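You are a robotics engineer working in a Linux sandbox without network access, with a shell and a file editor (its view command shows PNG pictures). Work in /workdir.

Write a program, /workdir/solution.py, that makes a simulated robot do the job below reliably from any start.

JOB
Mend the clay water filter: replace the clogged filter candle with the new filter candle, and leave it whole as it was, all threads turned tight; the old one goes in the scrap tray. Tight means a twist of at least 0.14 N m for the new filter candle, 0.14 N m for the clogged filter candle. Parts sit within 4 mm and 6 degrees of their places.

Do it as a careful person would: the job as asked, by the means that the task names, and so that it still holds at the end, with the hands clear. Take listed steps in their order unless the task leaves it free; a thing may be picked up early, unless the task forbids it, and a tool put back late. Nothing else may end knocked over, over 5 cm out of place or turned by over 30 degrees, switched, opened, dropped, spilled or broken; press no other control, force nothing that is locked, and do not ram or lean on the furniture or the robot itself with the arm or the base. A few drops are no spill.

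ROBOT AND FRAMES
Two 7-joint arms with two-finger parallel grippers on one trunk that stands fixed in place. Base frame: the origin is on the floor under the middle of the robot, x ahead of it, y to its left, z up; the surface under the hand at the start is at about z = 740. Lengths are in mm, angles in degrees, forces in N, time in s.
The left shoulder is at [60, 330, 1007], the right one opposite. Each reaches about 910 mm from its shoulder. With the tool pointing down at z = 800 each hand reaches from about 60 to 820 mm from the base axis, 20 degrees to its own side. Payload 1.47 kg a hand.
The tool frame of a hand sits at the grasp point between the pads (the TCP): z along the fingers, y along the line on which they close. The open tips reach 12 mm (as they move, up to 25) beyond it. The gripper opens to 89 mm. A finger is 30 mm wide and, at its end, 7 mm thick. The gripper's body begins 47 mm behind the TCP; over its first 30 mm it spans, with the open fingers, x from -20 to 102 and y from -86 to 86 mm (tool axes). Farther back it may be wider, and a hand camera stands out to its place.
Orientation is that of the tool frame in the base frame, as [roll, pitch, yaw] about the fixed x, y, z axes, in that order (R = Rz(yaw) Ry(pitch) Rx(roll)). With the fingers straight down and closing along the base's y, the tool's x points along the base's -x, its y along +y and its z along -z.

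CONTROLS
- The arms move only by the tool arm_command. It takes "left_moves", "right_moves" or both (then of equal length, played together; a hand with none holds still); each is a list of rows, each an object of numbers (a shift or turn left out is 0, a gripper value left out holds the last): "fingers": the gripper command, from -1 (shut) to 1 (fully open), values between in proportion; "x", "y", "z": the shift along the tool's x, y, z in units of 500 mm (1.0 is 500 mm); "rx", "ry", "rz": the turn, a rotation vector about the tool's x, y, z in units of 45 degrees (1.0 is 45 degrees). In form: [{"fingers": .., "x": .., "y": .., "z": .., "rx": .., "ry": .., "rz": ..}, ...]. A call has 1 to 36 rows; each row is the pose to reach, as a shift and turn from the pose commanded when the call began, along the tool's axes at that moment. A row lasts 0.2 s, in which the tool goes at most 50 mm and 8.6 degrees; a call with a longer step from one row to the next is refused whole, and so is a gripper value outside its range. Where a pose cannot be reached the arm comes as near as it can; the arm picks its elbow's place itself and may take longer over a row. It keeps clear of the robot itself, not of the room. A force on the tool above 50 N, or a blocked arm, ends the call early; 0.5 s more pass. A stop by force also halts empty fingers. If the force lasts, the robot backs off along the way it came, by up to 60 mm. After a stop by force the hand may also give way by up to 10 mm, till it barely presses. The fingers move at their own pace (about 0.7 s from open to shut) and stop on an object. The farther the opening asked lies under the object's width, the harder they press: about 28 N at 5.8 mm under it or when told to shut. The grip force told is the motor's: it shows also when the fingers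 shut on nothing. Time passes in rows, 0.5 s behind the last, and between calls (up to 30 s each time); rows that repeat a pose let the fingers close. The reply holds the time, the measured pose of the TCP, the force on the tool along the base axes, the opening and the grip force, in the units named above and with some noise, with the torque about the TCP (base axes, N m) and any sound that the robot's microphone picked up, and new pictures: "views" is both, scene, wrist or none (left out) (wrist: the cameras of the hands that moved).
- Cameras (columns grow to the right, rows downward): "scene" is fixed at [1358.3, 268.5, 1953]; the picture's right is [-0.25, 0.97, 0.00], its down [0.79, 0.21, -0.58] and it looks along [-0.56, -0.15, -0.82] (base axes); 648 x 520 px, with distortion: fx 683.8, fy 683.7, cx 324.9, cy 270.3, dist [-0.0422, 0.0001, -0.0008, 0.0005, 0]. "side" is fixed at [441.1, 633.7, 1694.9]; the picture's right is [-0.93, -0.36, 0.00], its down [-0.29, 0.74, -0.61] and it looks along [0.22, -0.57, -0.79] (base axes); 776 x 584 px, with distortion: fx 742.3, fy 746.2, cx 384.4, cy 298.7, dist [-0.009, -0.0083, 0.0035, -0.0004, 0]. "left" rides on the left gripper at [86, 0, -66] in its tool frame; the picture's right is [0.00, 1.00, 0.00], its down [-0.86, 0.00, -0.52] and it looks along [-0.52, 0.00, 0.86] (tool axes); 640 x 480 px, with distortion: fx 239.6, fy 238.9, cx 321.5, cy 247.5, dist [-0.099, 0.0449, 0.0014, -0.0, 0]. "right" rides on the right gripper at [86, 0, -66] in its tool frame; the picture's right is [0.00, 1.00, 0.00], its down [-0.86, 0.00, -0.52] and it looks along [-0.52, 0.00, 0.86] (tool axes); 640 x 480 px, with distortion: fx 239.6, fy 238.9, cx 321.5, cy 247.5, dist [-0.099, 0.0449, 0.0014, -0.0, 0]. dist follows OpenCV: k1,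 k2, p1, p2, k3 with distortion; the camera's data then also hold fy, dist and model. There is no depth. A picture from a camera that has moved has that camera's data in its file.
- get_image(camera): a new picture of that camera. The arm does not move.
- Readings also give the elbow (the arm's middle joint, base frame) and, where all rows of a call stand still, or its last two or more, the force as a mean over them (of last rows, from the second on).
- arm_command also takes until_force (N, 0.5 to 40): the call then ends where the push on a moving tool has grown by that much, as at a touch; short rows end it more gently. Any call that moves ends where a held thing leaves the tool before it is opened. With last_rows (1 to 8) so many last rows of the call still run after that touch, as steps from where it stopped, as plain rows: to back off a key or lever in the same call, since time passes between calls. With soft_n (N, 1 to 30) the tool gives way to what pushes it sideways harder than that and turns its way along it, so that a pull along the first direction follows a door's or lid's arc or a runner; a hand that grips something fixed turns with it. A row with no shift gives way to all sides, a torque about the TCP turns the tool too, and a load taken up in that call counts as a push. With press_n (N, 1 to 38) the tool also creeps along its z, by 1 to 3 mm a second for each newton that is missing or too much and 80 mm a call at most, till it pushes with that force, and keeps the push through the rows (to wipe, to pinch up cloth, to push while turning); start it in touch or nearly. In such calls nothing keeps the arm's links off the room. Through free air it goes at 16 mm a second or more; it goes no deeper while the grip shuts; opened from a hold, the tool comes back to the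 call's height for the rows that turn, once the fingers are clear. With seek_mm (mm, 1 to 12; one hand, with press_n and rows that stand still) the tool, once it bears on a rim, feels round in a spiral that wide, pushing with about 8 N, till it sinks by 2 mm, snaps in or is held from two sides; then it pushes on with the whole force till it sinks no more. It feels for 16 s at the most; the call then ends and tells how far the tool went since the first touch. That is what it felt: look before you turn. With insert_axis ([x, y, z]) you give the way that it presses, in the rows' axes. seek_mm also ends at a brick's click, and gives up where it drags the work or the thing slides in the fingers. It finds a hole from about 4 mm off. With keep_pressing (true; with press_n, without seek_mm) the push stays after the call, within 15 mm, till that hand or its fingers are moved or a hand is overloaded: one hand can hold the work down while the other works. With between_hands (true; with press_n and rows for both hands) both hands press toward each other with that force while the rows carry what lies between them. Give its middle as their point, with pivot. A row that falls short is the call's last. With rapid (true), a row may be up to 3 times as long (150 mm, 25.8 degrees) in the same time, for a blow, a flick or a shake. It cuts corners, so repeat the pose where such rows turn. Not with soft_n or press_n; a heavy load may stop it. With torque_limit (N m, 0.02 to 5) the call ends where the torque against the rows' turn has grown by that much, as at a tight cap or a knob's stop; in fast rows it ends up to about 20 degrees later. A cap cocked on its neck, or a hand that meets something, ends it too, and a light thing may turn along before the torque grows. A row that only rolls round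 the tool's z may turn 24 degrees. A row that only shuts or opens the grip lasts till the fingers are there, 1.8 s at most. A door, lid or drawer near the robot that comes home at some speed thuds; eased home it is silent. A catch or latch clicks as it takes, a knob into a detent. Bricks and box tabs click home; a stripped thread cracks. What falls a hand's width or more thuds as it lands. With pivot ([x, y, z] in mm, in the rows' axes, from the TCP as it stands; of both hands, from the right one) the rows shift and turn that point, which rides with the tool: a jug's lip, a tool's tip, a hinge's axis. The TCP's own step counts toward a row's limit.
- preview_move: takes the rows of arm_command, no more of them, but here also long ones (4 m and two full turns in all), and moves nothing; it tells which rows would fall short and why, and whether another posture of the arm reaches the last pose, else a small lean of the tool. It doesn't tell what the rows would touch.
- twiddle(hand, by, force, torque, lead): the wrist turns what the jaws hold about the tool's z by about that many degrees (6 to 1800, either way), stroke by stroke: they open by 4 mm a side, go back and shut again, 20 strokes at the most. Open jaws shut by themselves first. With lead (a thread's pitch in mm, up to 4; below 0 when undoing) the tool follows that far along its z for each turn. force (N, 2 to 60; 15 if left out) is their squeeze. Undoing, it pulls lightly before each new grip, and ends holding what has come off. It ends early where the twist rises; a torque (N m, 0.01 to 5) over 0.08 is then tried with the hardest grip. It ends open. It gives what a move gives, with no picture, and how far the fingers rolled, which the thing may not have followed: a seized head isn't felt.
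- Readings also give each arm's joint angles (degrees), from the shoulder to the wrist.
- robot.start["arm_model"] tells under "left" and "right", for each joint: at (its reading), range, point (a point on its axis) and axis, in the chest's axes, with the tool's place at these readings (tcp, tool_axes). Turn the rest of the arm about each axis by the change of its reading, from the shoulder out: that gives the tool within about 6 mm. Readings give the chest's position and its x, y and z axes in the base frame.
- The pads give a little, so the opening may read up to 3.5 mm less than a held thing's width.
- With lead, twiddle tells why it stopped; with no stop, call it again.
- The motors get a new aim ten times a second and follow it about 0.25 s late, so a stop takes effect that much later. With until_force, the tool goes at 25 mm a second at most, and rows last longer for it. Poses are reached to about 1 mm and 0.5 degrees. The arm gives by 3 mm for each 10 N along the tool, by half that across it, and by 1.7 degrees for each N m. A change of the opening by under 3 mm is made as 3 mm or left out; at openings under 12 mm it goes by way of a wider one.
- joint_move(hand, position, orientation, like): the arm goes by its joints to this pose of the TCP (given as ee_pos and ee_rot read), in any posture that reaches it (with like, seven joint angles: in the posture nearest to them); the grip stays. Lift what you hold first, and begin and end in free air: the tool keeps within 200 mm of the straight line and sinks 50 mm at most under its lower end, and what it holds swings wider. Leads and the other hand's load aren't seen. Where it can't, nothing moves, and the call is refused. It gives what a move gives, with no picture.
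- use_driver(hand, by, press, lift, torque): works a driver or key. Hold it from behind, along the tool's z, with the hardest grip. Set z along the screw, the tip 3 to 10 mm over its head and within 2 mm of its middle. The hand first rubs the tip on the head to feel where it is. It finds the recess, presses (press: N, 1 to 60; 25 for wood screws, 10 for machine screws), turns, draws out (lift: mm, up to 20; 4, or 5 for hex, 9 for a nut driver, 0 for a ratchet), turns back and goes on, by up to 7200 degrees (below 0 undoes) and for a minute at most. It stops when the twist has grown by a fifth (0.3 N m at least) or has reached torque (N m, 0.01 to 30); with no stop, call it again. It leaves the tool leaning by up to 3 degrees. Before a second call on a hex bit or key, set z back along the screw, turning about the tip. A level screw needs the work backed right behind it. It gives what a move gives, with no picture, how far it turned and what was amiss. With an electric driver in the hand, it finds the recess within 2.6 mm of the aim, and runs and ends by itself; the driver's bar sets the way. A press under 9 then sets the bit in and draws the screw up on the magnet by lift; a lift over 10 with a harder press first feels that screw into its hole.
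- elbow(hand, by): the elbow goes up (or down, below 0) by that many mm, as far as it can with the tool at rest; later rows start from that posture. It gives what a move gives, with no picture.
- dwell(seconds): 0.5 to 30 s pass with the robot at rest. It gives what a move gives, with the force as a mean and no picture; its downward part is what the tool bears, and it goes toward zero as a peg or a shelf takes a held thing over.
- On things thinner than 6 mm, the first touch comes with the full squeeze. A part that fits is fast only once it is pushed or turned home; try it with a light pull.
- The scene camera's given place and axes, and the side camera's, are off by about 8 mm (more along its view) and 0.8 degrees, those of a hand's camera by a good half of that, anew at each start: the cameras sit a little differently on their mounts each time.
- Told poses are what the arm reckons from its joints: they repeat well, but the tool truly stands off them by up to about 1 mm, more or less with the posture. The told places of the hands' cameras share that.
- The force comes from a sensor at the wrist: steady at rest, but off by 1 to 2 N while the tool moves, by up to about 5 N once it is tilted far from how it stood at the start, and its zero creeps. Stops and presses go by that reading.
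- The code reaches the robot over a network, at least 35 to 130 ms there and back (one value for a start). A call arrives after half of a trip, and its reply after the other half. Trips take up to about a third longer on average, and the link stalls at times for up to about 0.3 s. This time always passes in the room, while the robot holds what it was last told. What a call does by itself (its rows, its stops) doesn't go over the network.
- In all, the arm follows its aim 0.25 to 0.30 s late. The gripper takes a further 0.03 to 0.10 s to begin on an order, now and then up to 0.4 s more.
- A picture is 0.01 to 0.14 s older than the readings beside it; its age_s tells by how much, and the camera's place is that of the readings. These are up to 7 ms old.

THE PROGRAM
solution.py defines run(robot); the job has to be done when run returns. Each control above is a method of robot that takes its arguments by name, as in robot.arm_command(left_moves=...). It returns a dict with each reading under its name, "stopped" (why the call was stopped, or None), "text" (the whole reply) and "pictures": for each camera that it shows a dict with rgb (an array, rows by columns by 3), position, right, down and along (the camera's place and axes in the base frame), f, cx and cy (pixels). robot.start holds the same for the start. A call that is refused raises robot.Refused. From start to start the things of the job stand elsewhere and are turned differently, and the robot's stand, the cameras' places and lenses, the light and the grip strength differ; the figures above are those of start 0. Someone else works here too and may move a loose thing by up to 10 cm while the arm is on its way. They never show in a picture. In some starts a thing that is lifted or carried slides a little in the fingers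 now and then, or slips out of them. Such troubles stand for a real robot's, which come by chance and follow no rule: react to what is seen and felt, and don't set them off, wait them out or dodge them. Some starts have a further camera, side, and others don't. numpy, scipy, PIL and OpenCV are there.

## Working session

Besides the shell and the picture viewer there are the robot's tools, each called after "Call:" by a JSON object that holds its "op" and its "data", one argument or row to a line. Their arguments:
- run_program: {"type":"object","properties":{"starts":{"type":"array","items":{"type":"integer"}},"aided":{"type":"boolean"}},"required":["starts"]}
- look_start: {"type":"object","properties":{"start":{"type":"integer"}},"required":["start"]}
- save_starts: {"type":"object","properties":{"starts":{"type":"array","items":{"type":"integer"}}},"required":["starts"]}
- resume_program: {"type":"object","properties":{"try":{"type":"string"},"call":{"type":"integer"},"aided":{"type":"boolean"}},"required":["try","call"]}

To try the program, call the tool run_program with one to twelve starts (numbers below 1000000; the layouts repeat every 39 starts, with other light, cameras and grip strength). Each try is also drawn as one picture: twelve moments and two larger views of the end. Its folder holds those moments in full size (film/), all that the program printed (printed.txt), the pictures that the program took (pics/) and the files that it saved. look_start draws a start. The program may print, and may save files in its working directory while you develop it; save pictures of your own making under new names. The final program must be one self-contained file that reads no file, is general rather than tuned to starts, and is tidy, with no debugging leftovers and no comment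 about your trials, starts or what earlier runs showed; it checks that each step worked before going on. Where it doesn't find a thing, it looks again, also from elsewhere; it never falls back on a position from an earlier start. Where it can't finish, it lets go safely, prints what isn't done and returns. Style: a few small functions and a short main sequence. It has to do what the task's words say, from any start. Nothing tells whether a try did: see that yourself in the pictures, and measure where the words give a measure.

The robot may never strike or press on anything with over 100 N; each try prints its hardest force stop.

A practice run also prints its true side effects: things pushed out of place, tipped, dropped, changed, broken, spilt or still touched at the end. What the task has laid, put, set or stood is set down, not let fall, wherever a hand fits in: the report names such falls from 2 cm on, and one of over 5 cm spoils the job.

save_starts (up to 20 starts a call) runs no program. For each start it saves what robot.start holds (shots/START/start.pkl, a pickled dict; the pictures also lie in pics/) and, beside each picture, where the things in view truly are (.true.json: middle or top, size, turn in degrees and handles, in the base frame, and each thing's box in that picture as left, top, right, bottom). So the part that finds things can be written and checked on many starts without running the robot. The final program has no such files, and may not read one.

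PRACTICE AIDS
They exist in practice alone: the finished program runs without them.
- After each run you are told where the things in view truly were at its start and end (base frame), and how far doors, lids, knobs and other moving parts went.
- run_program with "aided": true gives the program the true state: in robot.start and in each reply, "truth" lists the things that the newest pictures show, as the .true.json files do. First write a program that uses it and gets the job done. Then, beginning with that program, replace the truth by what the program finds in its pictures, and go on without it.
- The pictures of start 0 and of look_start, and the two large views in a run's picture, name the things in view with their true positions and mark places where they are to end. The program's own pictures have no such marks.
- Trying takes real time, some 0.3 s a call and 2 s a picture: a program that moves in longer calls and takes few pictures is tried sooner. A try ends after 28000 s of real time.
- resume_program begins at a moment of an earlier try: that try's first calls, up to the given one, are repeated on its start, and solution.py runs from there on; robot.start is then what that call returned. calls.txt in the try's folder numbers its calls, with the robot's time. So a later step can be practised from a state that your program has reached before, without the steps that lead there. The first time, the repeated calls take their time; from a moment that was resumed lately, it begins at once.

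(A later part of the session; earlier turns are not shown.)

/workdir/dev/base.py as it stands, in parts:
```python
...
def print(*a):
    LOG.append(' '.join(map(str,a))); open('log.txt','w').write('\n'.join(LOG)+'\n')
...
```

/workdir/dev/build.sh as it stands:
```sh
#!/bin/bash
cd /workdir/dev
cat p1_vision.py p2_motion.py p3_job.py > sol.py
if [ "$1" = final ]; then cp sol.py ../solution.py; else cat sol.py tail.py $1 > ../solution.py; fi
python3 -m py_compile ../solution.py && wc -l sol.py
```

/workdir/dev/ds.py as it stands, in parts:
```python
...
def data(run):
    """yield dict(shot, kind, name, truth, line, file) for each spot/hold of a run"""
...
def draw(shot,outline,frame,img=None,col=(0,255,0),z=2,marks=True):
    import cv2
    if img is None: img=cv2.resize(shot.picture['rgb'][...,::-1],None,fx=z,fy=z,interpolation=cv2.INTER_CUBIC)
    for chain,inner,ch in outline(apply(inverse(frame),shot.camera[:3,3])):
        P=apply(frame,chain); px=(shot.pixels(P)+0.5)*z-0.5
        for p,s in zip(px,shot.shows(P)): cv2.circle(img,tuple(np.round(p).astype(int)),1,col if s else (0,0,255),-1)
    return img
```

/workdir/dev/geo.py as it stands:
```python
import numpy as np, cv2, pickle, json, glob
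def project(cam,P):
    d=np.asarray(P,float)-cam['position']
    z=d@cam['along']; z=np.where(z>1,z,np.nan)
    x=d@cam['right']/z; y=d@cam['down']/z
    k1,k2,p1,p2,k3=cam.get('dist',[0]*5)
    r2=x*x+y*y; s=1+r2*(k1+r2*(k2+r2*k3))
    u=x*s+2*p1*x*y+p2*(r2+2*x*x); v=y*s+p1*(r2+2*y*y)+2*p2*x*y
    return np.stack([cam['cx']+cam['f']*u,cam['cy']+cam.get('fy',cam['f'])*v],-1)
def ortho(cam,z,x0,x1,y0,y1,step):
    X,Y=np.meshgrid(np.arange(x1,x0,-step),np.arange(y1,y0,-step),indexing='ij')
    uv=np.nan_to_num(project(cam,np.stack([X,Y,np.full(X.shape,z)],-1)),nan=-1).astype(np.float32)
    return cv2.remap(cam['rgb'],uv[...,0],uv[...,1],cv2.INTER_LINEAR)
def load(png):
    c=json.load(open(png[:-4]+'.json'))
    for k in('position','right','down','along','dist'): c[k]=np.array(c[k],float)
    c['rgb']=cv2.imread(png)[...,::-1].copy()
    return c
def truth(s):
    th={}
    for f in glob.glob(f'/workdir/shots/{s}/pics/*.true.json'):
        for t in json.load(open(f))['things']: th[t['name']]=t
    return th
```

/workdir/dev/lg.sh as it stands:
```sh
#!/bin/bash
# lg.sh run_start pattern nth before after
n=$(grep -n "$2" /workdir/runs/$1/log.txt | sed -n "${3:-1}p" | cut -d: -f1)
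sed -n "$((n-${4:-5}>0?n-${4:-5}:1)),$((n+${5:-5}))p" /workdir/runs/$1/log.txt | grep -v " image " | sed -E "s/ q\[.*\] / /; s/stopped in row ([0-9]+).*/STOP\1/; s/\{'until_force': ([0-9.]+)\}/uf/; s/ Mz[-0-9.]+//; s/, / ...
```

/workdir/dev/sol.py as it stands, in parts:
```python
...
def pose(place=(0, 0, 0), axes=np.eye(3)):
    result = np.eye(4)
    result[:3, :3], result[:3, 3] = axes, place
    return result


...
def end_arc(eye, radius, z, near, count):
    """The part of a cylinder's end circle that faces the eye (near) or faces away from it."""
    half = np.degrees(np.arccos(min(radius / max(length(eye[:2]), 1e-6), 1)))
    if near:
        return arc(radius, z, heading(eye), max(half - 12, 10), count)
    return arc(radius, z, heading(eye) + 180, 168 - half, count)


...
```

```bash
cd /workdir/dev; for n in 0 3 11 20; do python3 mock.py $n | sed -n '/clogged candle/p' | tail -7; echo; done
```

```text
117 r 2 [630. -50. 844.] yaw 176 tilt 0 q7 -150 49.5 clogged candle 565
119 r 7 [630. -50. 869.] yaw 176 tilt 0 q7 -150 49.5 clogged candle 569
124 r 22 [513.7 166.5 989. ] yaw 48 tilt 0 q7 0 49.5 clogged candle 639
125 r 4 [516.4 169.5 884. ] yaw 48 tilt 0 q7 0 49.5 clogged candle 613
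128 r 13 [500. 141. 849.] yaw 60 tilt 70 q7 -13 49.5 clogged candle 406
133 r 22 [500.  141.  796.4] yaw 60 tilt 70 q7 -13 49.5 clogged candle 421
134 r 2 [500. 141. 794.] yaw 60 tilt 70 q7 -13 49.5 clogged candle 422

120 r 2 [630. -50. 844.] yaw 176 tilt 0 q7 -150 49.5 clogged candle 565
121 r 7 [630. -50. 869.] yaw 176 tilt 0 q7 -150 49.5 clogged candle 570
126 r 22 [516.4 167.4 954. ] yaw 47 tilt 0 q7 0 49.5 clogged candle 630
127 r 3 [516.4 167.4 884. ] yaw 47 tilt 0 q7 0 49.5 clogged candle 612
131 r 13 [493.2 144.1 849. ] yaw 45 tilt 70 q7 3 49.5 clogged candle 410
135 r 22 [493.2 144.1 796.4] yaw 45 tilt 70 q7 3 49.5 clogged candle 430
136 r 2 [493.2 144.1 794. ] yaw 45 tilt 70 q7 3 49.5 clogged candle 431

116 l 2 [580.  50. 844.] yaw 122 tilt 0 q7 150 49.5 clogged candle 522
118 l 7 [580.  50. 869.] yaw 122 tilt 0 q7 150 49.5 clogged candle 526
123 l 22 [465.8 269.5 954. ] yaw -8 tilt 0 q7 0 49.5 clogged candle 387
124 l 3 [465.8 269.5 884. ] yaw -8 tilt 0 q7 0 49.5 clogged candle 357
128 l 19 [465.8 303.3 843.7] yaw 270 tilt 75 q7 -86 49.5 clogged candle 399
133 l 22 [465.8 303.3 791.1] yaw 270 tilt 75 q7 -86 49.5 clogged candle 412
134 l 2 [465.8 303.3 788.7] yaw 270 tilt 75 q7 -86 49.5 clogged candle 413

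127 r 2 [680. -50. 844.] yaw 174 tilt 0 q7 -150 49.5 clogged candle 610
129 r 7 [680. -50. 869.] yaw 174 tilt 0 q7 -150 49.5 clogged candle 614
134 r 22 [539.1 143.4 989. ] yaw 45 tilt 0 q7 0 49.5 clogged candle 640
135 r 4 [560.4 164.5 884. ] yaw 45 tilt 0 q7 0 49.5 clogged candle 640
138 r 13 [548.3 140.2 849. ] yaw 60 tilt 70 q7 -16 49.5 clogged candle 438
143 r 22 [548.3 140.2 796.4] yaw 60 tilt 70 q7 -16 49.5 clogged candle 452
144 r 2 [548.3 140.2 794. ] yaw 60 tilt 70 q7 -16 49.5 clogged candle 452
```

```bash
cd /workdir/dev; ./build.sh
```

```text
1091 sol.py
```

Call:
{"op": "run_program", "data": {
  "starts": [73,74,75,76,77,78,79,80,81,82,83,84]
}}

```text
start 73: the program ran to its end; ended at 394 s after 200 calls; force stops 0; side effects: none; picture: runs/019_start73/film.png
truly, at the start (base frame, mm): clay lid middle [630.0, -50.0, 903.0], turned -90.0 degrees; new filter candle middle [458.0, -249.0, 766.0], turned -92.0 degrees; scrap top [515.0, 170.0, 744.0], turned -90.0 degrees; scrap tray middle [515.0, 170.0, 754.0], turned -90.0 degrees; candle block middle [563.0, -276.0, 749.0], turned -99.0 degrees
truly, at the end (base frame, mm): clay lid middle [631.0, -51.0, 903.0], turned -90.0 degrees; new filter candle middle [630.0, -50.0, 809.0], turned -79.0 degrees; clogged filter candle middle [527.0, 171.0, 770.0], turned -23.0 degrees; scrap top [515.0, 170.0, 744.0], turned -90.0 degrees; candle block middle [563.0, -276.0, 749.0], turned -99.0 degrees; scrap tray middle [515.0, 170.0, 754.0], turned -90.0 degrees
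The filter is mended.

start 74: the program ran to its end; ended at 391 s after 204 calls; force stops 0; side effects: none; picture: runs/019_start74/film.png
truly, at the start (base frame, mm): clay lid middle [680.0, -100.0, 903.0], turned -90.0 degrees; new filter candle middle [729.0, -346.0, 766.0], turned 50.0 degrees; scrap top [565.0, 120.0, 744.0], turned -90.0 degrees; scrap tray middle [565.0, 120.0, 754.0], turned -90.0 degrees; upper filter jar middle [680.0, -100.0, 808.0], turned -90.0 degrees
truly, at the end (base frame, mm): clay lid middle [682.0, -100.0, 903.0], turned -89.0 degrees; new filter candle middle [680.0, -100.0, 809.0], turned 97.0 degrees; clogged filter candle middle [569.0, 128.0, 770.0], turned -27.0 degrees; scrap top [565.0, 120.0, 744.0], turned -90.0 degrees; candle block middle [570.0, -290.0, 749.0], turned -90.0 degrees; scrap tray middle [565.0, 120.0, 754.0], turned -90.0 degrees
The filter is mended.

start 75: the program ran to its end; ended at 385 s after 203 calls; force stops 0; side effects: none; picture: runs/019_start75/film.png
truly, at the start (base frame, mm): clay lid middle [680.0, -100.0, 903.0], turned -90.0 degrees; new filter candle middle [513.0, -154.0, 766.0], turned 176.0 degrees; scrap top [565.0, 120.0, 744.0], turned -90.0 degrees; candle block middle [570.0, -290.0, 749.0], turned -90.0 degrees; scrap tray middle [565.0, 120.0, 754.0], turned -90.0 degrees; upper filter jar middle [680.0, -100.0, 808.0], turned -90.0 degrees
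truly, at the end (base frame, mm): clay lid middle [682.0, -100.0, 903.0], turned -90.0 degrees; new filter candle middle [680.0, -100.0, 809.0], turned 88.0 degrees; clogged filter candle middle [562.0, 132.0, 770.0], turned -43.0 degrees; scrap top [565.0, 120.0, 744.0], turned -90.0 degrees; candle block middle [570.0, -290.0, 749.0], turned -90.0 degrees; scrap tray middle [565.0, 120.0, 754.0], turned -90.0 degrees
The filter is mended.

start 76: the program ran to its end; ended at 354 s after 180 calls; force stops 0; side effects: none; picture: runs/019_start76/film.png
truly, at the start (base frame, mm): clay lid middle [580.0, 50.0, 903.0], turned -90.0 degrees; new filter candle middle [503.0, -136.0, 795.0], turned 10.0 degrees; scrap top [465.0, 270.0, 744.0], turned -90.0 degrees; candle block middle [551.0, -138.0, 749.0], turned -108.0 degrees; upper filter jar middle [580.0, 50.0, 808.0], turned -90.0 degrees; scrap tray middle [465.0, 270.0, 754.0], turned -90.0 degrees
truly, at the end (base frame, mm): clay lid middle [580.0, 50.0, 903.0], turned -90.0 degrees; new filter candle middle [580.0, 50.0, 809.0], turned -175.0 degrees; clogged filter candle middle [465.0, 265.0, 770.0], turned 180.0 degrees; scrap top [465.0, 270.0, 744.0], turned -90.0 degrees; scrap tray middle [465.0, 270.0, 754.0], turned -90.0 degrees; candle block middle [551.0, -138.0, 749.0], turned -108.0 degrees; upper filter jar middle [580.0, 50.0, 808.0], turned -90.0 degrees
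The filter is mended.

start 77: the program ran to its end; ended at 290 s after 167 calls; force stops 0; side effects: none; picture: runs/019_start77/film.png
truly, at the start (base frame, mm): clay lid middle [630.0, 0.0, 903.0], turned -90.0 degrees; new filter candle middle [461.0, -117.0, 766.0], turned 4.0 degrees; scrap top [515.0, 220.0, 744.0], turned -90.0 degrees; candle block middle [520.0, -190.0, 749.0], turned -90.0 degrees; upper filter jar middle [630.0, 0.0, 808.0], turned -90.0 degrees; scrap tray middle [515.0, 220.0, 754.0], turned -90.0 degrees
truly, at the end (base frame, mm): filter sieve middle [700.0, 281.0, 757.0], turned -90.0 degrees; clay lid middle [671.0, 500.0, 775.0], turned -90.0 degrees; new filter candle middle [678.0, -251.0, 766.0], turned -46.0 degrees; clogged filter candle middle [522.0, 226.0, 770.0], turned -43.0 degrees; scrap top [515.0, 220.0, 744.0], turned -90.0 degrees; candle block middle [520.0, -190.0, 749.0], turned -90.0 degrees; upper filter jar middle [630.0, 0.0, 808.0], turned -90.0 degrees; scrap tray middle [515.0, 220.0, 754.0], turned -90.0 degrees
Setback: the hand has no room to handle the new candle.
Setback: the right hand could not get where it should.
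Setback: the right hand could not get where it should.
Setback: the right hand could not get where it should.
Setback: the right hand could not get where it should.
Setback: the right hand could not get where it should.
Setback: the right hand could not get where it should.
Setback: the right hand could not get where it should.
Not done: screw in the new candle, put back the sieve, put back the lid.

start 78: the program ran to its end; ended at 406 s after 217 calls; force stops 0; side effects: none; picture: runs/019_start78/film.png
truly, at the start (base frame, mm): clay lid middle [630.0, -50.0, 903.0], turned -90.0 degrees; new filter candle middle [676.0, -211.0, 766.0], turned -133.0 degrees; scrap top [515.0, 170.0, 744.0], turned -90.0 degrees; scrap tray middle [515.0, 170.0, 754.0], turned -90.0 degrees; candle block middle [520.0, -240.0, 749.0], turned -90.0 degrees
truly, at the end (base frame, mm): clay lid middle [631.0, -50.0, 903.0], turned -92.0 degrees; new filter candle middle [630.0, -50.0, 809.0], turned 94.0 degrees; clogged filter candle middle [517.0, 168.0, 770.0], turned -23.0 degrees; scrap top [505.0, 168.0, 744.0], turned -89.0 degrees; candle block middle [520.0, -240.0, 749.0], turned -90.0 degrees; scrap tray middle [505.0, 168.0, 754.0], turned -89.0 degrees
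Setback: the lid slipped out of the fingers.
The filter is mended.

start 79: the program ran to its end; ended at 278 s after 106 calls; force stops 0; side effects: none; picture: runs/019_start79/film.png
truly, at the start (base frame, mm): clay lid middle [580.0, 0.0, 903.0], turned -90.0 degrees; new filter candle middle [510.0, -263.0, 766.0], turned 27.0 degrees; scrap top [465.0, 220.0, 744.0], turned -90.0 degrees; scrap tray middle [465.0, 220.0, 754.0], turned -90.0 degrees; upper filter jar middle [580.0, 0.0, 808.0], turned -90.0 degrees; candle block middle [470.0, -190.0, 749.0], turned -90.0 degrees
truly, at the end (base frame, mm): filter sieve middle [580.0, 0.0, 878.0], turned -90.0 degrees; clay lid middle [607.0, 183.0, 785.0], turned -91.0 degrees; new filter candle middle [510.0, -263.0, 766.0], turned 27.0 degrees; scrap top [450.0, 224.0, 744.0], turned -92.0 degrees; scrap tray middle [450.0, 224.0, 754.0], turned -92.0 degrees; candle block middle [470.0, -190.0, 749.0], turned -90.0 degrees
Setback: the lid slipped out of the fingers.
Setback: the lid is nowhere to be seen.
Setback: the lid is nowhere to be seen.
Setback: the lid does not stay in sight.
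Not done: take off the lid, take out the sieve, scrap the clogged candle, screw in the new candle, put back the sieve, put back the lid.

start 80: the program ran to its end; ended at 365 s after 195 calls; force stops 0; side effects: none; picture: runs/019_start80/film.png
truly, at the start (base frame, mm): clay lid middle [630.0, -50.0, 903.0], turned -90.0 degrees; new filter candle middle [571.0, -335.0, 766.0], turned 55.0 degrees; scrap top [515.0, 170.0, 744.0], turned -90.0 degrees; candle block middle [520.0, -240.0, 749.0], turned -90.0 degrees; scrap tray middle [515.0, 170.0, 754.0], turned -90.0 degrees
truly, at the end (base frame, mm): clay lid middle [632.0, -50.0, 903.0], turned -92.0 degrees; new filter candle middle [631.0, -50.0, 809.0], turned 103.0 degrees; clogged filter candle middle [517.0, 173.0, 770.0], turned -28.0 degrees; scrap top [515.0, 170.0, 744.0], turned -90.0 degrees; candle block middle [520.0, -240.0, 749.0], turned -90.0 degrees; scrap tray middle [515.0, 170.0, 754.0], turned -90.0 degrees
The filter is mended.

start 81: the program ran to its end; ended at 414 s after 222 calls; force stops 0; side effects: none; picture: runs/019_start81/film.png
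truly, at the start (base frame, mm): clay lid middle [630.0, -50.0, 903.0], turned -90.0 degrees; new filter candle middle [447.0, -116.0, 766.0], turned 40.0 degrees; scrap top [515.0, 170.0, 744.0], turned -90.0 degrees; scrap tray middle [515.0, 170.0, 754.0], turned -90.0 degrees; candle block middle [520.0, -240.0, 749.0], turned -90.0 degrees
truly, at the end (base frame, mm): clay lid middle [631.0, -51.0, 903.0], turned -90.0 degrees; new filter candle middle [630.0, -50.0, 809.0], turned 96.0 degrees; clogged filter candle middle [526.0, 167.0, 770.0], turned -38.0 degrees; scrap top [515.0, 170.0, 744.0], turned -90.0 degrees; candle block middle [520.0, -240.0, 749.0], turned -90.0 degrees; scrap tray middle [515.0, 170.0, 754.0], turned -90.0 degrees
The filter is mended.

start 82: the program ran to its end; ended at 373 s after 199 calls; force stops 0; side effects: none; picture: runs/019_start82/film.png
truly, at the start (base frame, mm): clay lid middle [630.0, 0.0, 903.0], turned -90.0 degrees; new filter candle middle [508.0, -319.0, 766.0], turned -111.0 degrees; scrap top [515.0, 220.0, 744.0], turned -90.0 degrees; scrap tray middle [515.0, 220.0, 754.0], turned -90.0 degrees; candle block middle [530.0, -212.0, 749.0], turned -116.0 degrees
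truly, at the end (base frame, mm): clay lid middle [631.0, -1.0, 903.0], turned -90.0 degrees; new filter candle middle [630.0, 0.0, 809.0], turned 5.0 degrees; clogged filter candle middle [513.0, 212.0, 770.0], turned -180.0 degrees; scrap top [515.0, 220.0, 744.0], turned -90.0 degrees; scrap tray middle [515.0, 220.0, 754.0], turned -90.0 degrees; candle block middle [530.0, -212.0, 749.0], turned -116.0 degrees
The filter is mended.

start 83: the program ran to its end; ended at 361 s after 198 calls; force stops 0; side effects: none; picture: runs/019_start83/film.png
truly, at the start (base frame, mm): clay lid middle [580.0, 0.0, 903.0], turned -90.0 degrees; new filter candle middle [440.0, -304.0, 766.0], turned -107.0 degrees; scrap top [465.0, 220.0, 744.0], turned -90.0 degrees; candle block middle [470.0, -190.0, 749.0], turned -90.0 degrees; scrap tray middle [465.0, 220.0, 754.0], turned -90.0 degrees; upper filter jar middle [580.0, 0.0, 808.0], turned -90.0 degrees
truly, at the end (base frame, mm): clay lid middle [581.0, -1.0, 903.0], turned -90.0 degrees; new filter candle middle [580.0, 0.0, 809.0], turned 134.0 degrees; clogged filter candle middle [468.0, 226.0, 770.0], turned -27.0 degrees; scrap top [465.0, 220.0, 744.0], turned -90.0 degrees; scrap tray middle [465.0, 220.0, 754.0], turned -90.0 degrees; candle block middle [470.0, -190.0, 749.0], turned -90.0 degrees
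The filter is mended.

start 84: the program ran to its end; ended at 373 s after 196 calls; force stops 0; side effects: none; picture: runs/019_start84/film.png
truly, at the start (base frame, mm): clay lid middle [630.0, 0.0, 903.0], turned -90.0 degrees; new filter candle middle [639.0, -251.0, 766.0], turned 115.0 degrees; scrap top [515.0, 220.0, 744.0], turned -90.0 degrees; candle block middle [520.0, -190.0, 749.0], turned -90.0 degrees; upper filter jar middle [630.0, 0.0, 808.0], turned -90.0 degrees; scrap tray middle [515.0, 220.0, 754.0], turned -90.0 degrees
truly, at the end (base frame, mm): clay lid middle [631.0, 0.0, 903.0], turned -91.0 degrees; new filter candle middle [630.0, 0.0, 809.0], turned 104.0 degrees; clogged filter candle middle [530.0, 216.0, 770.0], turned -180.0 degrees; scrap top [515.0, 220.0, 744.0], turned -90.0 degrees; scrap tray middle [515.0, 220.0, 754.0], turned -90.0 degrees; candle block middle [520.0, -190.0, 749.0], turned -90.0 degrees
The filter is mended.
```

```bash
cd /workdir/dev; W=210 ./lg.sh 019_start77 "> fit_new" 1 0 75 | cut -c1-210
```

```text
> fit_new
#97 [176] r n13  p[519.6 -189.5 879.0] r[-180.0 0.1 17.2] F[0.1 -0.4 0.2] g88.9 q7 2  
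   spot block True [1.0] [520.4 -189.9 749.4] ax[0.001,0.001,1.0] yaw -0.0 
#99 [178] r n6  p[460.6 -117.7 896.0] r[180.0 -0.1 27.6] F[0.0 -0.2 0.3] g88.9 q7 1  
   spot new candle True [0.86,1.0] [461.4 -117.8 766.3] ax[0.997,0.069,-0.024] yaw -176.1 
> pick_candle new candle
#101 [181] r n8  p[451.7 -120.8 841.8] r[-169.8 11.4 5.9] F[0.0 -0.4 0.3] g88.9 q7 10  
   spot new candle True [0.76,0.86] [461.3 -117.9 766.4] ax[0.997,0.071,-0.024] yaw -175.9 
> take new candle
#103 [182] r n1  p[451.7 -120.8 841.9] r[-169.8 11.4 5.9] F[0.1 -0.3 0.1] g65.9 q7 10  
#104 [183] r n4  p[459.1 -125.6 810.3] r[-169.8 11.4 5.9] F[0.2 -0.5 0.1] g65.5 q7 9  
#105 [186] r n7 uf p[451.2 -120.2 775.7] r[-169.9 10.7 5.9] F[-0.2 -0.5 0.3] g65.5 q7 10  
#106 [187] r n1  p[451.0 -120.1 775.7] r[-169.9 10.7 5.8] F[0.0 -0.7 0.4] g51.9 q7 10  
#107 [189] r n7 uf p[451.2 -119.9 800.3] r[-169.9 10.7 5.8] F[-0.1 -0.7 -1.6] g51.9 q7 10  
   hold new candle [0.93] change [1.0 -0.1 -0.8 -0.0 -1.7 -0.1] [462.4 -117.5 791.4] tilt 92.5 
> stand_in_block
! SETBACK stand_in_block the hand has no room to handle the new candle
> let_go
> put_aside
> lay_candle
#109 preview every row is in reach
#110 [194] r n22  p[660.6 -230.5 849.6] r[-178.5 8.6 -142.5] F[-0.3 -0.3 -1.8] g51.9 q7 144  
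#111 [196] r n6  p[690.9 -247.6 806.4] r[179.7 8.1 -165.3] F[-0.1 -0.4 -1.4] g51.9 q7 164  
   hold new candle [0.82] change [-0.1 -0.1 0.6 -0.0 0.8 -0.1] [679.6 -250.8 797.4] tilt 89.0 
> touch_down
#113 [197] r n2  p[690.6 -246.3 806.3] r[179.9 8.8 -165.3] F[0.0 -0.3 -1.5] g51.9 q7 164  
#114 [201] r n18 uf p[691.9 -246.7 776.4] r[-179.7 9.2 -164.7] F[0.6 -0.3 0.0] g51.9 q7 162 STOP14
< touch_down 0.23978488135344378
#115 [202] r n1  p[691.9 -246.7 776.5] r[-179.7 9.2 -164.7] F[-0.2 -0.1 0.0] g65.9 q7 162  
#116 [203] r n3  p[682.8 -249.3 831.4] r[-179.7 9.2 -164.7] F[0.1 -0.2 -0.2] g65.9 q7 163  
> fit_new
#117 [208] r n22  p[553.6 -201.6 879.7] r[-179.9 2.1 -19.4] F[0.1 -0.1 0.4] g88.9 q7 34  
#118 [210] r n7  p[519.9 -189.7 878.6] r[180.0 0.0 17.0] F[-0.1 -0.3 0.1] g88.9 q7 2  
   spot block True [1.0] [520.6 -190.3 749.7] ax[0.002,0.001,1.0] yaw 0.1 
#120 [212] r n8  p[680.6 -250.6 897.5] r[179.9 -0.2 7.1] F[0.1 -0.1 0.1] g88.9 q7 2  
   spot new candle True [0.82,1.0] [682.6 -249.3 766.3] ax[-0.964,-0.265,0.004] yaw 106.6 
> pick_candle new candle
#122 [217] r n22  p[663.2 -254.7 897.6] r[179.6 17.2 -143.4] F[0.2 -0.7 0.0] g88.9 q7 132  
#123 [219] r n6  p[660.7 -255.9 831.5] r[-179.9 19.9 -164.2] F[0.2 -0.4 0.1] g88.9 q7 153  
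   spot new candle True [1.0,1.0] [680.9 -249.5 766.1] ax[-0.965,-0.263,-0.024] yaw 15.2 
> take new candle
#125 [220] r n1  p[660.6 -255.9 831.4] r[-179.9 19.9 -164.2] F[0.1 -0.2 0.3] g65.9 q7 153  
#126 [222] r n4  p[646.8 -258.5 802.6] r[-180.0 21.3 -164.7] F[-0.4 -0.3 0.1] g65.9 q7 149  
#127 [224] r n7 uf p[658.7 -255.5 770.9] r[-180.0 21.4 -164.7] F[-0.3 -0.3 0.2] g65.9 q7 146  
#128 [225] r n1  p[658.9 -255.2 771.2] r[180.0 21.4 -165.1] F[-0.5 -0.2 2.5] g49.1 q7 147  
#129 [227] r n7 uf p[658.6 -255.9 795.8] r[180.0 21.4 -165.1] F[-0.1 -0.4 -1.4] g49.1 q7 149  
   hold new candle [0.63,0.45,0.45,0.44,0.64,0.47,0.4,0.39,0.4] change [-1.0 -0.1 0.1 -0.0 -0.2 -0.1] [681.5 -249.8 791.1] tilt 91.6 
> stand_in_block
#131 preview every row is in reach
#132 [233] r n22  p[592.3 -226.6 875.7] r[180.0 -23.5 -31.0] F[0.0 -0.3 -1.1] g49.1 q7 70  
#133 [238] r n22  p[522.1 -195.0 861.3] r[-179.7 -70.3 109.5] F[0.0 -0.5 -1.7] g49.1 q7 44  
   hold new candle [0.56,0.47,0.44,0.45,0.53,0.24,0.42,0.71,0.45] change [1.6 0.1 -2.4 -0.0 2.1 -0.0] [520.6 -190.8 840.2] tilt 2.2 
> touch_down
#135 [239] r n2  p[521.7 -194.0 861.5] r[179.7 -67.9 110.6] F[0.0 -0.7 -1.2] g49.1 q7 44  
#136 [243] r n23 uf p[521.7 -193.5 819.4] r[-179.9 -68.4 109.7] F[-0.1 0.0 0.1] g49.1 q7 42 STOP20
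< touch_down 0.47655314352539335
#137 [245] r n1  p[521.7 -193.5 819.4] r[-179.9 -68.4 109.7] F[0.1 -0.4 0.1] g88.5 q7 42  
#138 [247] r n3  p[538.9 -241.2 840.3] r[179.9 -68.1 109.8] F[-0.1 -0.3 -0.4] g88.5 q7 67  
#139 [253] r n21  p[520.4 -190.1 927.7] r[-180.0 0.0 17.5] F[-0.1 -0.2 0.0] g88.5 q7 172  
   spot new candle True [0.95] [520.6 -189.7 794.9] ax[0.001,-0.001,1.0] yaw 0.0 
> pick_candle new candle
#141 [254] r n4  p[521.1 -190.3 889.5] r[180.0 0.1 16.7] F[0.1 -0.3 0.3] g88.5 q7 168  
   spot new candle True [0.9] [520.0 -190.1 794.9] ax[0.001,-0.001,1.0] yaw 0.0 
> take new candle
```

View /workdir/runs/019_start77/film.png

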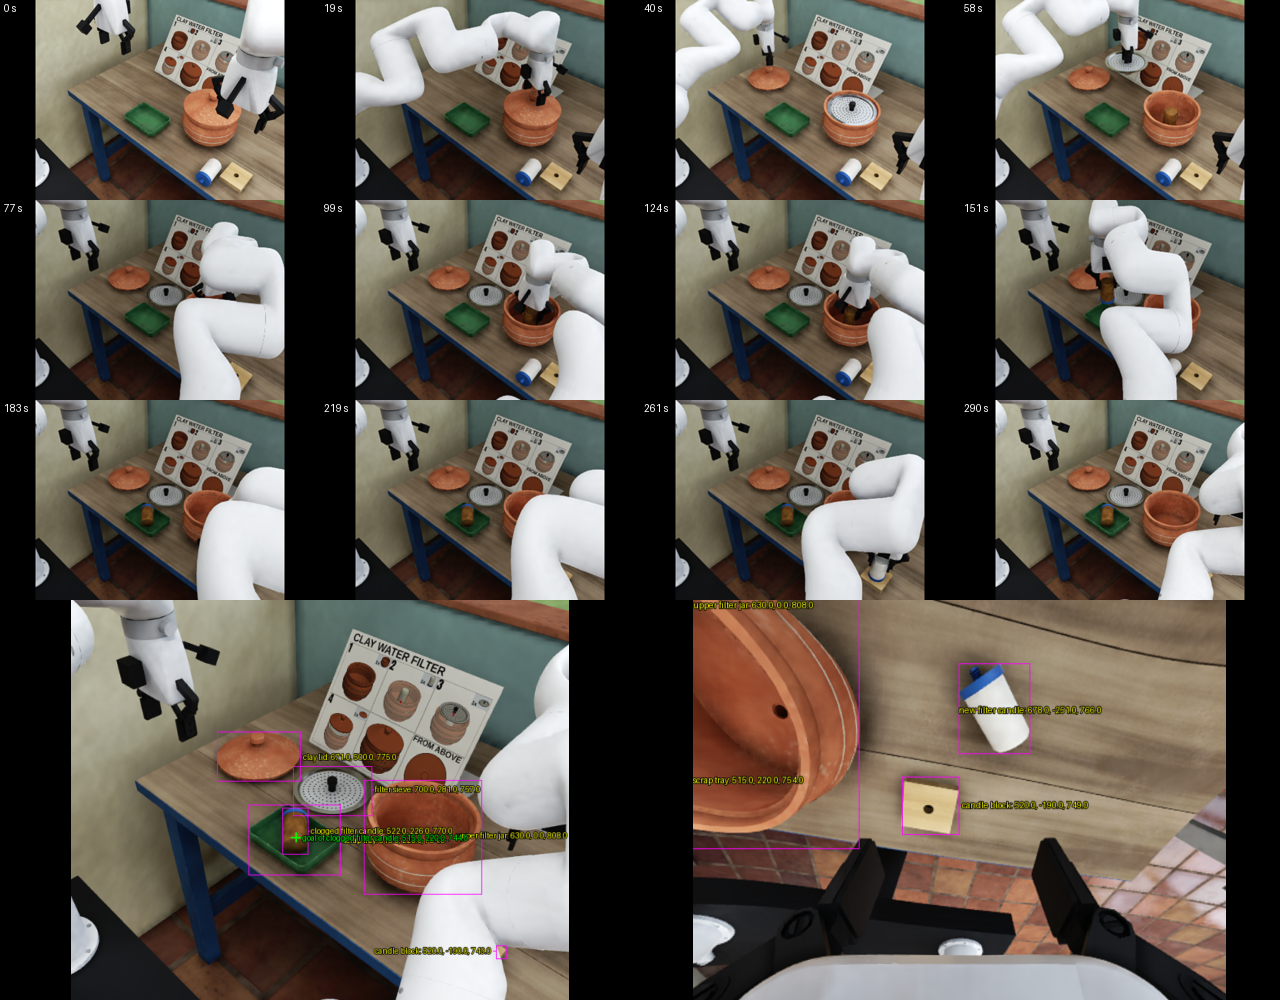

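```bash
cd /workdir/runs/019_start77; grep -E "^#(109|11[0-8]|12[0-9]|13[0-9]|14[0-9]|15[0-9]|16[0-9]) \[|SETBACK" log.txt | sed -E "s/ F\[[^]]*\]//; s/ Mz[-0-9.]+//; s/\{'until_force': ([0-9.]+)\}/uf/; s/, /,/g" | cut -c1-260 | awk 'NR%2==1 || NR>22'
```

```text
! SETBACK stand_in_block the hand has no room to handle the new candle
#111 [196] r n6  p[690.9 -247.6 806.4] r[179.7 8.1 -165.3] g51.9 q7 164 q[18,38,-13,94,14,42]  
#114 [201] r n18 uf p[691.9 -246.7 776.4] r[-179.7 9.2 -164.7] g51.9 q7 162 q[18,41,-13,95,15,36] stopped in row 14 (right hand): the force on the tool changed by as much as was asked; the commanded pose now  
#116 [203] r n3  p[682.8 -249.3 831.4] r[-179.7 9.2 -164.7] g65.9 q7 163 q[20,34,-15,97,14,41]  
#118 [210] r n7  p[519.9 -189.7 878.6] r[180.0 0.0 17.0] g88.9 q7 2 q[6,8,12,122,-2,49]  
#122 [217] r n22  p[663.2 -254.7 897.6] r[179.6 17.2 -143.4] g88.9 q7 132 q[19,22,-15,106,23,41]  
#125 [220] r n1  p[660.6 -255.9 831.4] r[-179.9 19.9 -164.2] g65.9 q7 153 q[22,26,-16,114,24,22]  
#127 [224] r n7 uf p[658.7 -255.5 770.9] r[-180.0 21.4 -164.7] g65.9 q7 146 q[18,33,-9,115,31,13]  
#129 [227] r n7 uf p[658.6 -255.9 795.8] r[180.0 21.4 -165.1] g49.1 q7 149 q[20,30,-12,116,29,16]  
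#133 [238] r n22  p[522.1 -195.0 861.3] r[-179.7 -70.3 109.5] g49.1 q7 44 q[-11,70,6,61,-128,-94]  
#136 [243] r n23 uf p[521.7 -193.5 819.4] r[-179.9 -68.4 109.7] g49.1 q7 42 q[-10,75,4,58,-128,-92] stopped in row 20 (right hand): the force on the tool changed by as much as was asked; the commanded pose now  
#138 [247] r n3  p[538.9 -241.2 840.3] r[179.9 -68.1 109.8] g88.5 q7 67 q[-25,89,55,37,-176,-94]  
#139 [253] r n21  p[520.4 -190.1 927.7] r[-180.0 0.0 17.5] g88.5 q7 172 q[27,35,-16,76,-170,-70]  
#141 [254] r n4  p[521.1 -190.3 889.5] r[180.0 0.1 16.7] g88.5 q7 168 q[32,38,-26,80,-163,-66]  
#143 [255] r n1  p[521.3 -190.0 890.7] r[180.0 0.1 16.8] g66.3 q7 168 q[32,38,-26,80,-163,-66]  
#144 [257] r n4  p[519.8 -189.7 864.2] r[180.0 0.1 16.8] g66.3 q7 163 q[37,41,-33,82,-157,-64]  
#145 [259] r n7 uf p[520.3 -190.1 829.8] r[180.0 0.1 16.7] g66.3 q7 155 q[42,46,-43,85,-146,-62]  
#146 [261] r n1  p[520.5 -190.1 830.2] r[-179.8 0.3 16.7] g49.5 q7 155 q[42,46,-42,85,-146,-62]  
#147 [262] r n7 uf p[520.1 -190.4 854.8] r[-179.7 0.3 16.7] g49.5 q7 156 q[42,45,-44,84,-147,-65]  
#149 [265] r n13  p[607.4 -190.8 870.3] r[-179.8 -0.1 16.7] g49.5 q7 167 q[20,75,-55,21,-128,-93]  ['right hand out of reach,approached as far as the arm can: row 9 (row 9: joint 6 at its end (1 is at the shoulder); short by 15.0 mm and 0.0']
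! SETBACK fit_new the right hand could not get where it should
#151 [269] r n14  p[657.0 -272.1 818.8] r[-179.0 -69.3 44.2] g49.5 q7 12 q[-46,61,32,108,-85,-40]  
#153 [270] r n2  p[657.6 -272.8 819.1] r[179.5 -69.7 45.5] g49.5 q7 12 q[-46,61,32,108,-85,-40]  
#154 [274] r n18 uf p[657.4 -273.0 789.1] r[179.4 -69.7 45.6] g49.5 q7 8 q[-45,66,31,106,-84,-41] stopped in row 15 (right hand): the force on the tool changed by as much as was asked; the commanded pose now  
#155 [275] r n1  p[657.3 -273.0 789.1] r[179.5 -69.8 45.6] g65.9 q7 8 q[-45,66,31,106,-84,-41]  
#156 [276] r n3  p[620.1 -309.5 808.4] r[179.4 -69.7 45.6] g65.9 q7 10 q[-50,60,29,113,-88,-44]  
#157 [279] r n15  p[521.4 -190.4 879.7] r[-179.8 0.1 16.9] g88.9 q7 160 q[39,41,-38,81,-154,-67]  
#159 [281] r n8  p[607.1 -223.3 908.5] r[179.9 -0.2 11.7] g88.9 q7 168 q[19,68,-46,26,-138,-92]  ['right hand out of reach,approached as far as the arm can: row 4 (row 4: joint 6 at its end (1 is at the shoulder); short by 10.0 mm and 1.0']
! SETBACK fit_new the right hand could not get where it should
#160 [283] r n6  p[521.0 -190.0 879.5] r[-179.9 -0.2 16.7] g88.9 q7 156 q[44,44,-48,82,-146,-68]  
#162 [285] r n8  p[607.3 -222.0 908.2] r[179.9 -0.3 11.6] g88.9 q7 167 q[20,68,-49,28,-136,-92]  ['right hand out of reach,approached as far as the arm can: row 4 (row 4: joint 6 at its end (1 is at the shoulder); short by 10.0 mm and 1.0']
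! SETBACK fit_new the right hand could not get where it should
#163 [286] l n4  p[349.3 330.1 1057.1] r[179.9 -0.2 -0.1] g88.9 q7 -35 q[118,54,-142,133,30,94]  
#164 [287] r n13  p[606.2 -222.4 922.3] r[180.0 -0.9 11.7] g88.9 q7 167 q[20,67,-51,27,-134,-94]  ['right hand out of reach,approached as far as the arm can: row 1 (row 1: joint 6 at its end (1 is at the shoulder); short by 24.0 mm and 0.0']
#165 [288] r n13  p[604.2 -222.9 932.3] r[179.9 -1.0 11.6] g88.9 q7 168 q[18,68,-51,23,-133,-96]  ['right hand out of reach,approached as far as the arm can: row 1 (row 1: joint 6 at its end (1 is at the shoulder); short by 23.0 mm and 0.0']
#166 [289] r n13  p[603.2 -224.1 943.1] r[-179.9 -1.4 11.6] g88.9 q7 168 q[19,66,-52,26,-134,-96]  ['right hand out of reach,approached as far as the arm can: row 1 (row 1: joint 6 at its end (1 is at the shoulder); short by 21.0 mm and 0.0']
#167 [290] r n12  p[601.6 -223.9 952.5] r[180.0 -2.0 11.1] g88.9 q7 166 q[21,63,-51,31,-135,-94]  ['right hand out of reach,approached as far as the arm can: row 1 (row 1: joint 6 at its end (1 is at the shoulder); short by 28.0 mm and 0.0']
```

```bash
cd /workdir/runs; python3 - <<'E'
import glob,re,numpy as np
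from scipy.spatial.transform import Rotation as R
rows=[]
for f in sorted(glob.glob('01[2-9]_*/log.txt')):
    for l in open(f):
        m=re.match(r'#(\d+) \[\d+\] (\w) .*?p\[(.*?)\] r\[(.*?)\].*q7 (\S+) q\[(.*?)\]',l)
        if m:
            z=R.from_euler('xyz',np.array(m[4].split(),float),degrees=True).as_matrix()[:,2]
            rows.append((f[:11],int(m[1]),m[2],np.degrees(np.arccos(-z[2])),np.array(m[6].split(','),float),float(m[5]),'out of reach' in l))
for lo,hi in((0,5),(5,35),(35,100)):
    v=np.array([r[4] for r in rows if lo<=r[3]<hi and r[0]!='019_start77']); print(lo,hi,len(v),'q6',np.percentile(v[:,5],[0,.1,1,50,99,100]),'|q5|',np.percentile(abs(v[:,4]),[50,99,99.9,100]))
from collections import Counter
print('q6<5',Counter((r[0],round(r[3]/10)*10) for r in rows if r[4][5]<5))
print('oor',Counter(r[0] for r in rows if r[6]))
E
cd ../dev; W=200 ./lg.sh 019_start79 "SETBACK" 1 6 42
```

```text
0 5 10475 q6 [-81.  31.  39.  63.  95. 113.] |q5| [ 14.    62.26  85.   157.  ]
5 35 2380 q6 [-85. -78.  -1.  55. 104. 120.] |q5| [ 27.  80. 138. 140.]
35 100 890 q6 [-75.    -74.111 -70.     74.    117.11  124.   ] |q5| [ 48.  92. 172. 172.]
q6<5 Counter({('019_start77', 70): 16, ('019_start77', 0): 16, ('013_start21', 70): 6, ('013_start22', 70): 6, ('013_start24', 0): 6, ('013_start25', 70): 6, ('014_start33', 70): 6, ('014_start34', 70): 6, ('014_start35', 70): 6, ('014_start36', 70): 6, ('015_start40', 70): 6, ('015_start41', 70): 6, ('015_start42', 70): 6, ('015_start43', 70): 6, ('015_start45', 70): 6, ('015_start47', 70): 6, ('016_start52', 70): 6, ('016_start56', 70): 6, ('016_start57', 70): 6, ('016_start60', 70): 6, ('016_start61', 70): 6, ('016_start62', 70): 6, ('017_start59', 70): 6, ('017_start60', 70): 6, ('017_start64', 70): 6, ('017_start66', 70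): 6, ('017_start69', 70): 6, ('017_start70', 70): 6, ('017_start72', 70): 6, ('019_start73', 70): 6, ('019_start74', 70): 6, ('019_start75', 70): 6, ('019_start78', 70): 6, ('019_start80', 70): 6, ('019_start81', 70): 6, ('019_start83', 70): 6, ('015_start49', 20): 5, ('017_start65', 20): 5, ('018_start10', 20): 5, ('013_start24', 10): 4, ('014_start29', 20): 4, ('016_start63', 20): 4, ('016_start56', 20): 3, ('018_start4/', 20): 3, ('013_start17', 20): 2, ('014_start34', 20): 2, ('016_start53', 20): 2, ('017_start53', 20): 2, ('017_start68', 20): 2, ('018_start14', 20): 2})
oor Counter({'019_start77': 7, '018_start6/': 2, '013_start20': 1})
#10 [22] l n1  p[579.5 -0.4 941.9] r[-179.7 -0.5 -33.3] F[-0.2 0.4 0.1] g35.5 q7 -10  
#11 [24] l n7 uf p[580.4 -1.0 966.6] r[-179.7 -0.5 -33.3] F[-0.2 -0.1 -4.7] g35.5 q7 -10  
   hold lid [0.98] change [-0.6 -0.1 -0.5 -0.1 -0.0 0.0] [580.4 -0.7 933.5] tilt 0.5 
> put_aside
#13 [28] l n22  p[600.2 229.3 997.7] r[-179.7 -0.6 -32.9] F[-0.6 -0.1 0.0] g0.0 q7 -30 STOP18
! SETBACK put_aside the lid slipped out of the fingers
> let_go
#14 [30] l n1  p[600.3 229.4 998.0] r[-179.7 -0.6 -32.9] F[-0.5 0.2 -0.1] g65.9 q7 -30  
> take_off lid
#15 [32] l n5  p[599.1 230.1 1052.6] r[-179.7 -0.6 -32.9] F[-0.2 0.2 0.1] g88.9 q7 -29  
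   spot lid False [0.04,0.38,0.38,0.19,0.14,0.08,0.88,0.9,0.42,0.24,0.49,0.31,0.34] [600.2 229.6 964.6] ax[-0.01,0.002,1.0] yaw -0.0 
> look_around lid
#17 [35] l n8  p[561.8 195.1 1047.3] r[179.9 -25.0 -15.2] F[-0.5 0.2 0.0] g88.9 q7 6  
   spot lid False [0.42,0.47,0.4,0.42,0.07,0.88,0.51,0.85,0.5,0.54,0.52,0.33] [600.2 229.6 964.6] ax[-0.01,0.002,1.0] yaw -0.0 
#19 [41] l n12  p[622.8 535.9 1046.6] r[-179.9 -25.1 20.0] F[-0.3 0.6 0.3] g88.9 q7 -7  
   spot lid False [0.16,0.2,0.23,0.23,0.0,0.25,0.57,0.36,0.36,0.43,0.39,0.25] [600.2 229.6 964.6] ax[-0.01,0.002,1.0] yaw -0.0 
#21 [47] l n17  p[633.2 -0.9 1048.2] r[179.9 -24.9 -29.7] F[-0.3 0.3 -0.1] g88.9 q7 -7  
   spot lid False [0.46,0.28,0.35,0.3,0.0,0.35,0.78,0.53,0.63,0.51,0.36,0.45] [600.2 229.6 964.6] ax[-0.01,0.002,1.0] yaw -0.0 
#23 [52] l n10  p[356.8 33.8 1046.7] r[-179.8 -25.1 -45.2] F[-0.2 0.5 0.3] g88.9 q7 9  
   spot lid True [0.52,0.44,0.25,0.23,0.0,0.73,0.42,0.71,0.34,0.42,0.54,0.44] [609.0 195.9 775.0] ax[0.001,-0.001,1.0] yaw 0.0 
#25 [59] l n15  p[608.5 196.6 861.8] r[179.8 0.1 -32.7] F[-0.4 0.2 0.3] g88.9 q7 -33  
   spot lid False [0.06,0.29,0.21,0.18,0.08,0.1,0.4,0.93,0.89,0.27,0.44,0.29,0.46] [609.0 195.9 775.0] ax[0.001,-0.001,1.0] yaw 0.0 
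> look_around lid
#27 [63] l n12  p[562.9 194.5 1047.6] r[-179.8 -24.7 -15.1] F[-0.2 0.4 -0.2] g88.9 q7 9  
   spot lid False [0.44,0.46,0.35,0.42,0.88,0.88,0.53,0.88,0.62,0.52,0.39,0.48] [609.0 195.9 775.0] ax[0.001,-0.001,1.0] yaw 0.0 
#29 [69] l n12  p[624.4 535.6 1045.5] r[179.9 -25.2 19.9] F[0.1 0.2 0.1] g88.9 q7 -10  
   spot lid False [0.23,0.21,0.21,0.3,0.6,0.17,0.34,0.4,0.38,0.46,0.57,0.5] [609.0 195.9 775.0] ax[0.001,-0.001,1.0] yaw 0.0 
#31 [76] l n17  p[631.7 -0.3 1049.3] r[179.7 -25.1 -29.6] F[-0.4 0.4 -0.3] g88.9 q7 -10  
   spot lid False [0.46,0.28,0.33,0.35,0.37,0.35,0.78,0.49,0.65,0.79,0.18,0.51] [609.0 195.9 775.0] ax[0.001,-0.001,1.0] yaw 0.0 
#33 [81] l n10  p[357.1 35.4 1046.3] r[180.0 -25.2 -45.3] F[-0.2 0.4 0.0] g88.9 q7 13  
   spot lid False [0.48,0.49,0.25,0.17,0.73,0.73,0.36,0.73,0.46,0.32,0.39,0.35] [609.0 195.9 775.0] ax[0.001,-0.001,1.0] yaw 0.0 
! SETBACK look_around the lid is nowhere to be seen
> let_go
> take_off lid
#35 [87] l n15  p[608.7 196.3 863.4] r[-179.8 0.3 -32.8] F[0.0 0.0 -0.4] g88.9 q7 -36  
   spot lid False [0.1,0.29,0.23,0.29,0.07,0.15,0.4,0.89,0.91,0.38,0.49,0.47,0.4] [609.0 195.9 775.0] ax[0.001,-0.001,1.0] yaw 0.0 
> look_around lid<stdin>:9: RuntimeWarning: invalid value encountered in arccos
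```

View /workdir/runs/019_start79/film.png

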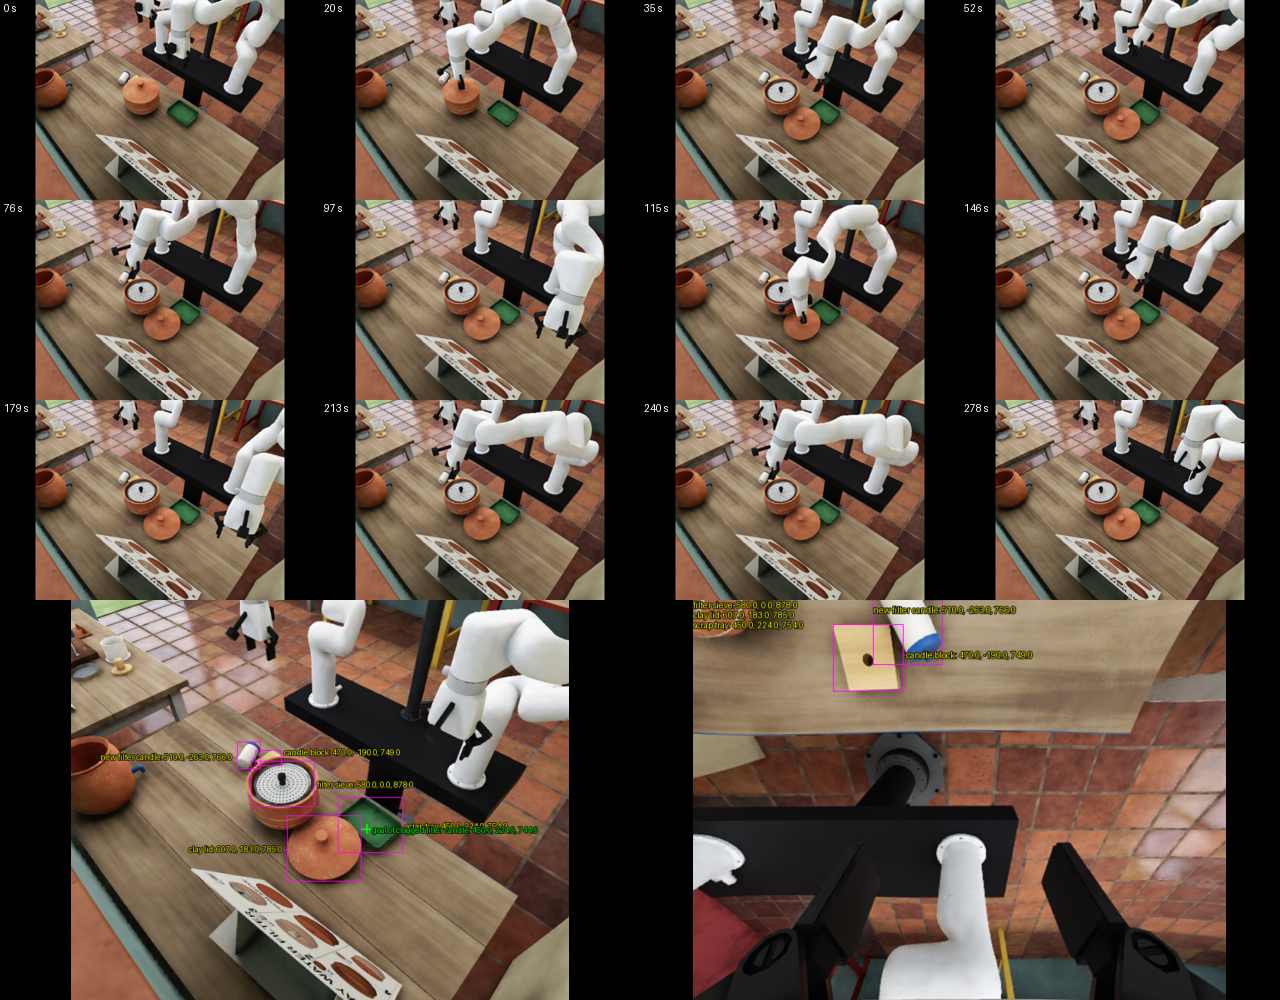

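```bash
cd /workdir/dev; cat > t45.py <<'E'
from ds import *
import cv2
ims=[]
for run,name,J,k in(('../runs/019_start77','block',(630,0),0),('../runs/019_start77','new candle',(630,0),3)):
    d=[d for d in data(run) if d['name']==name and d['kind']=='spot' and d['n']>50][k]
    sh=d['shot']()
    img=draw(sh,lambda e:[(end_arc(e,r,z,True,40),0,0) for r,z in((104,70),(100,50),(90,28),(78,0),(70,0))],pose((*J,740)))
    ims.append(img[:700,:640])
cv2.imwrite('z.png',np.hstack(ims))
E
python3 t45.py
```

```text
(no output)
```

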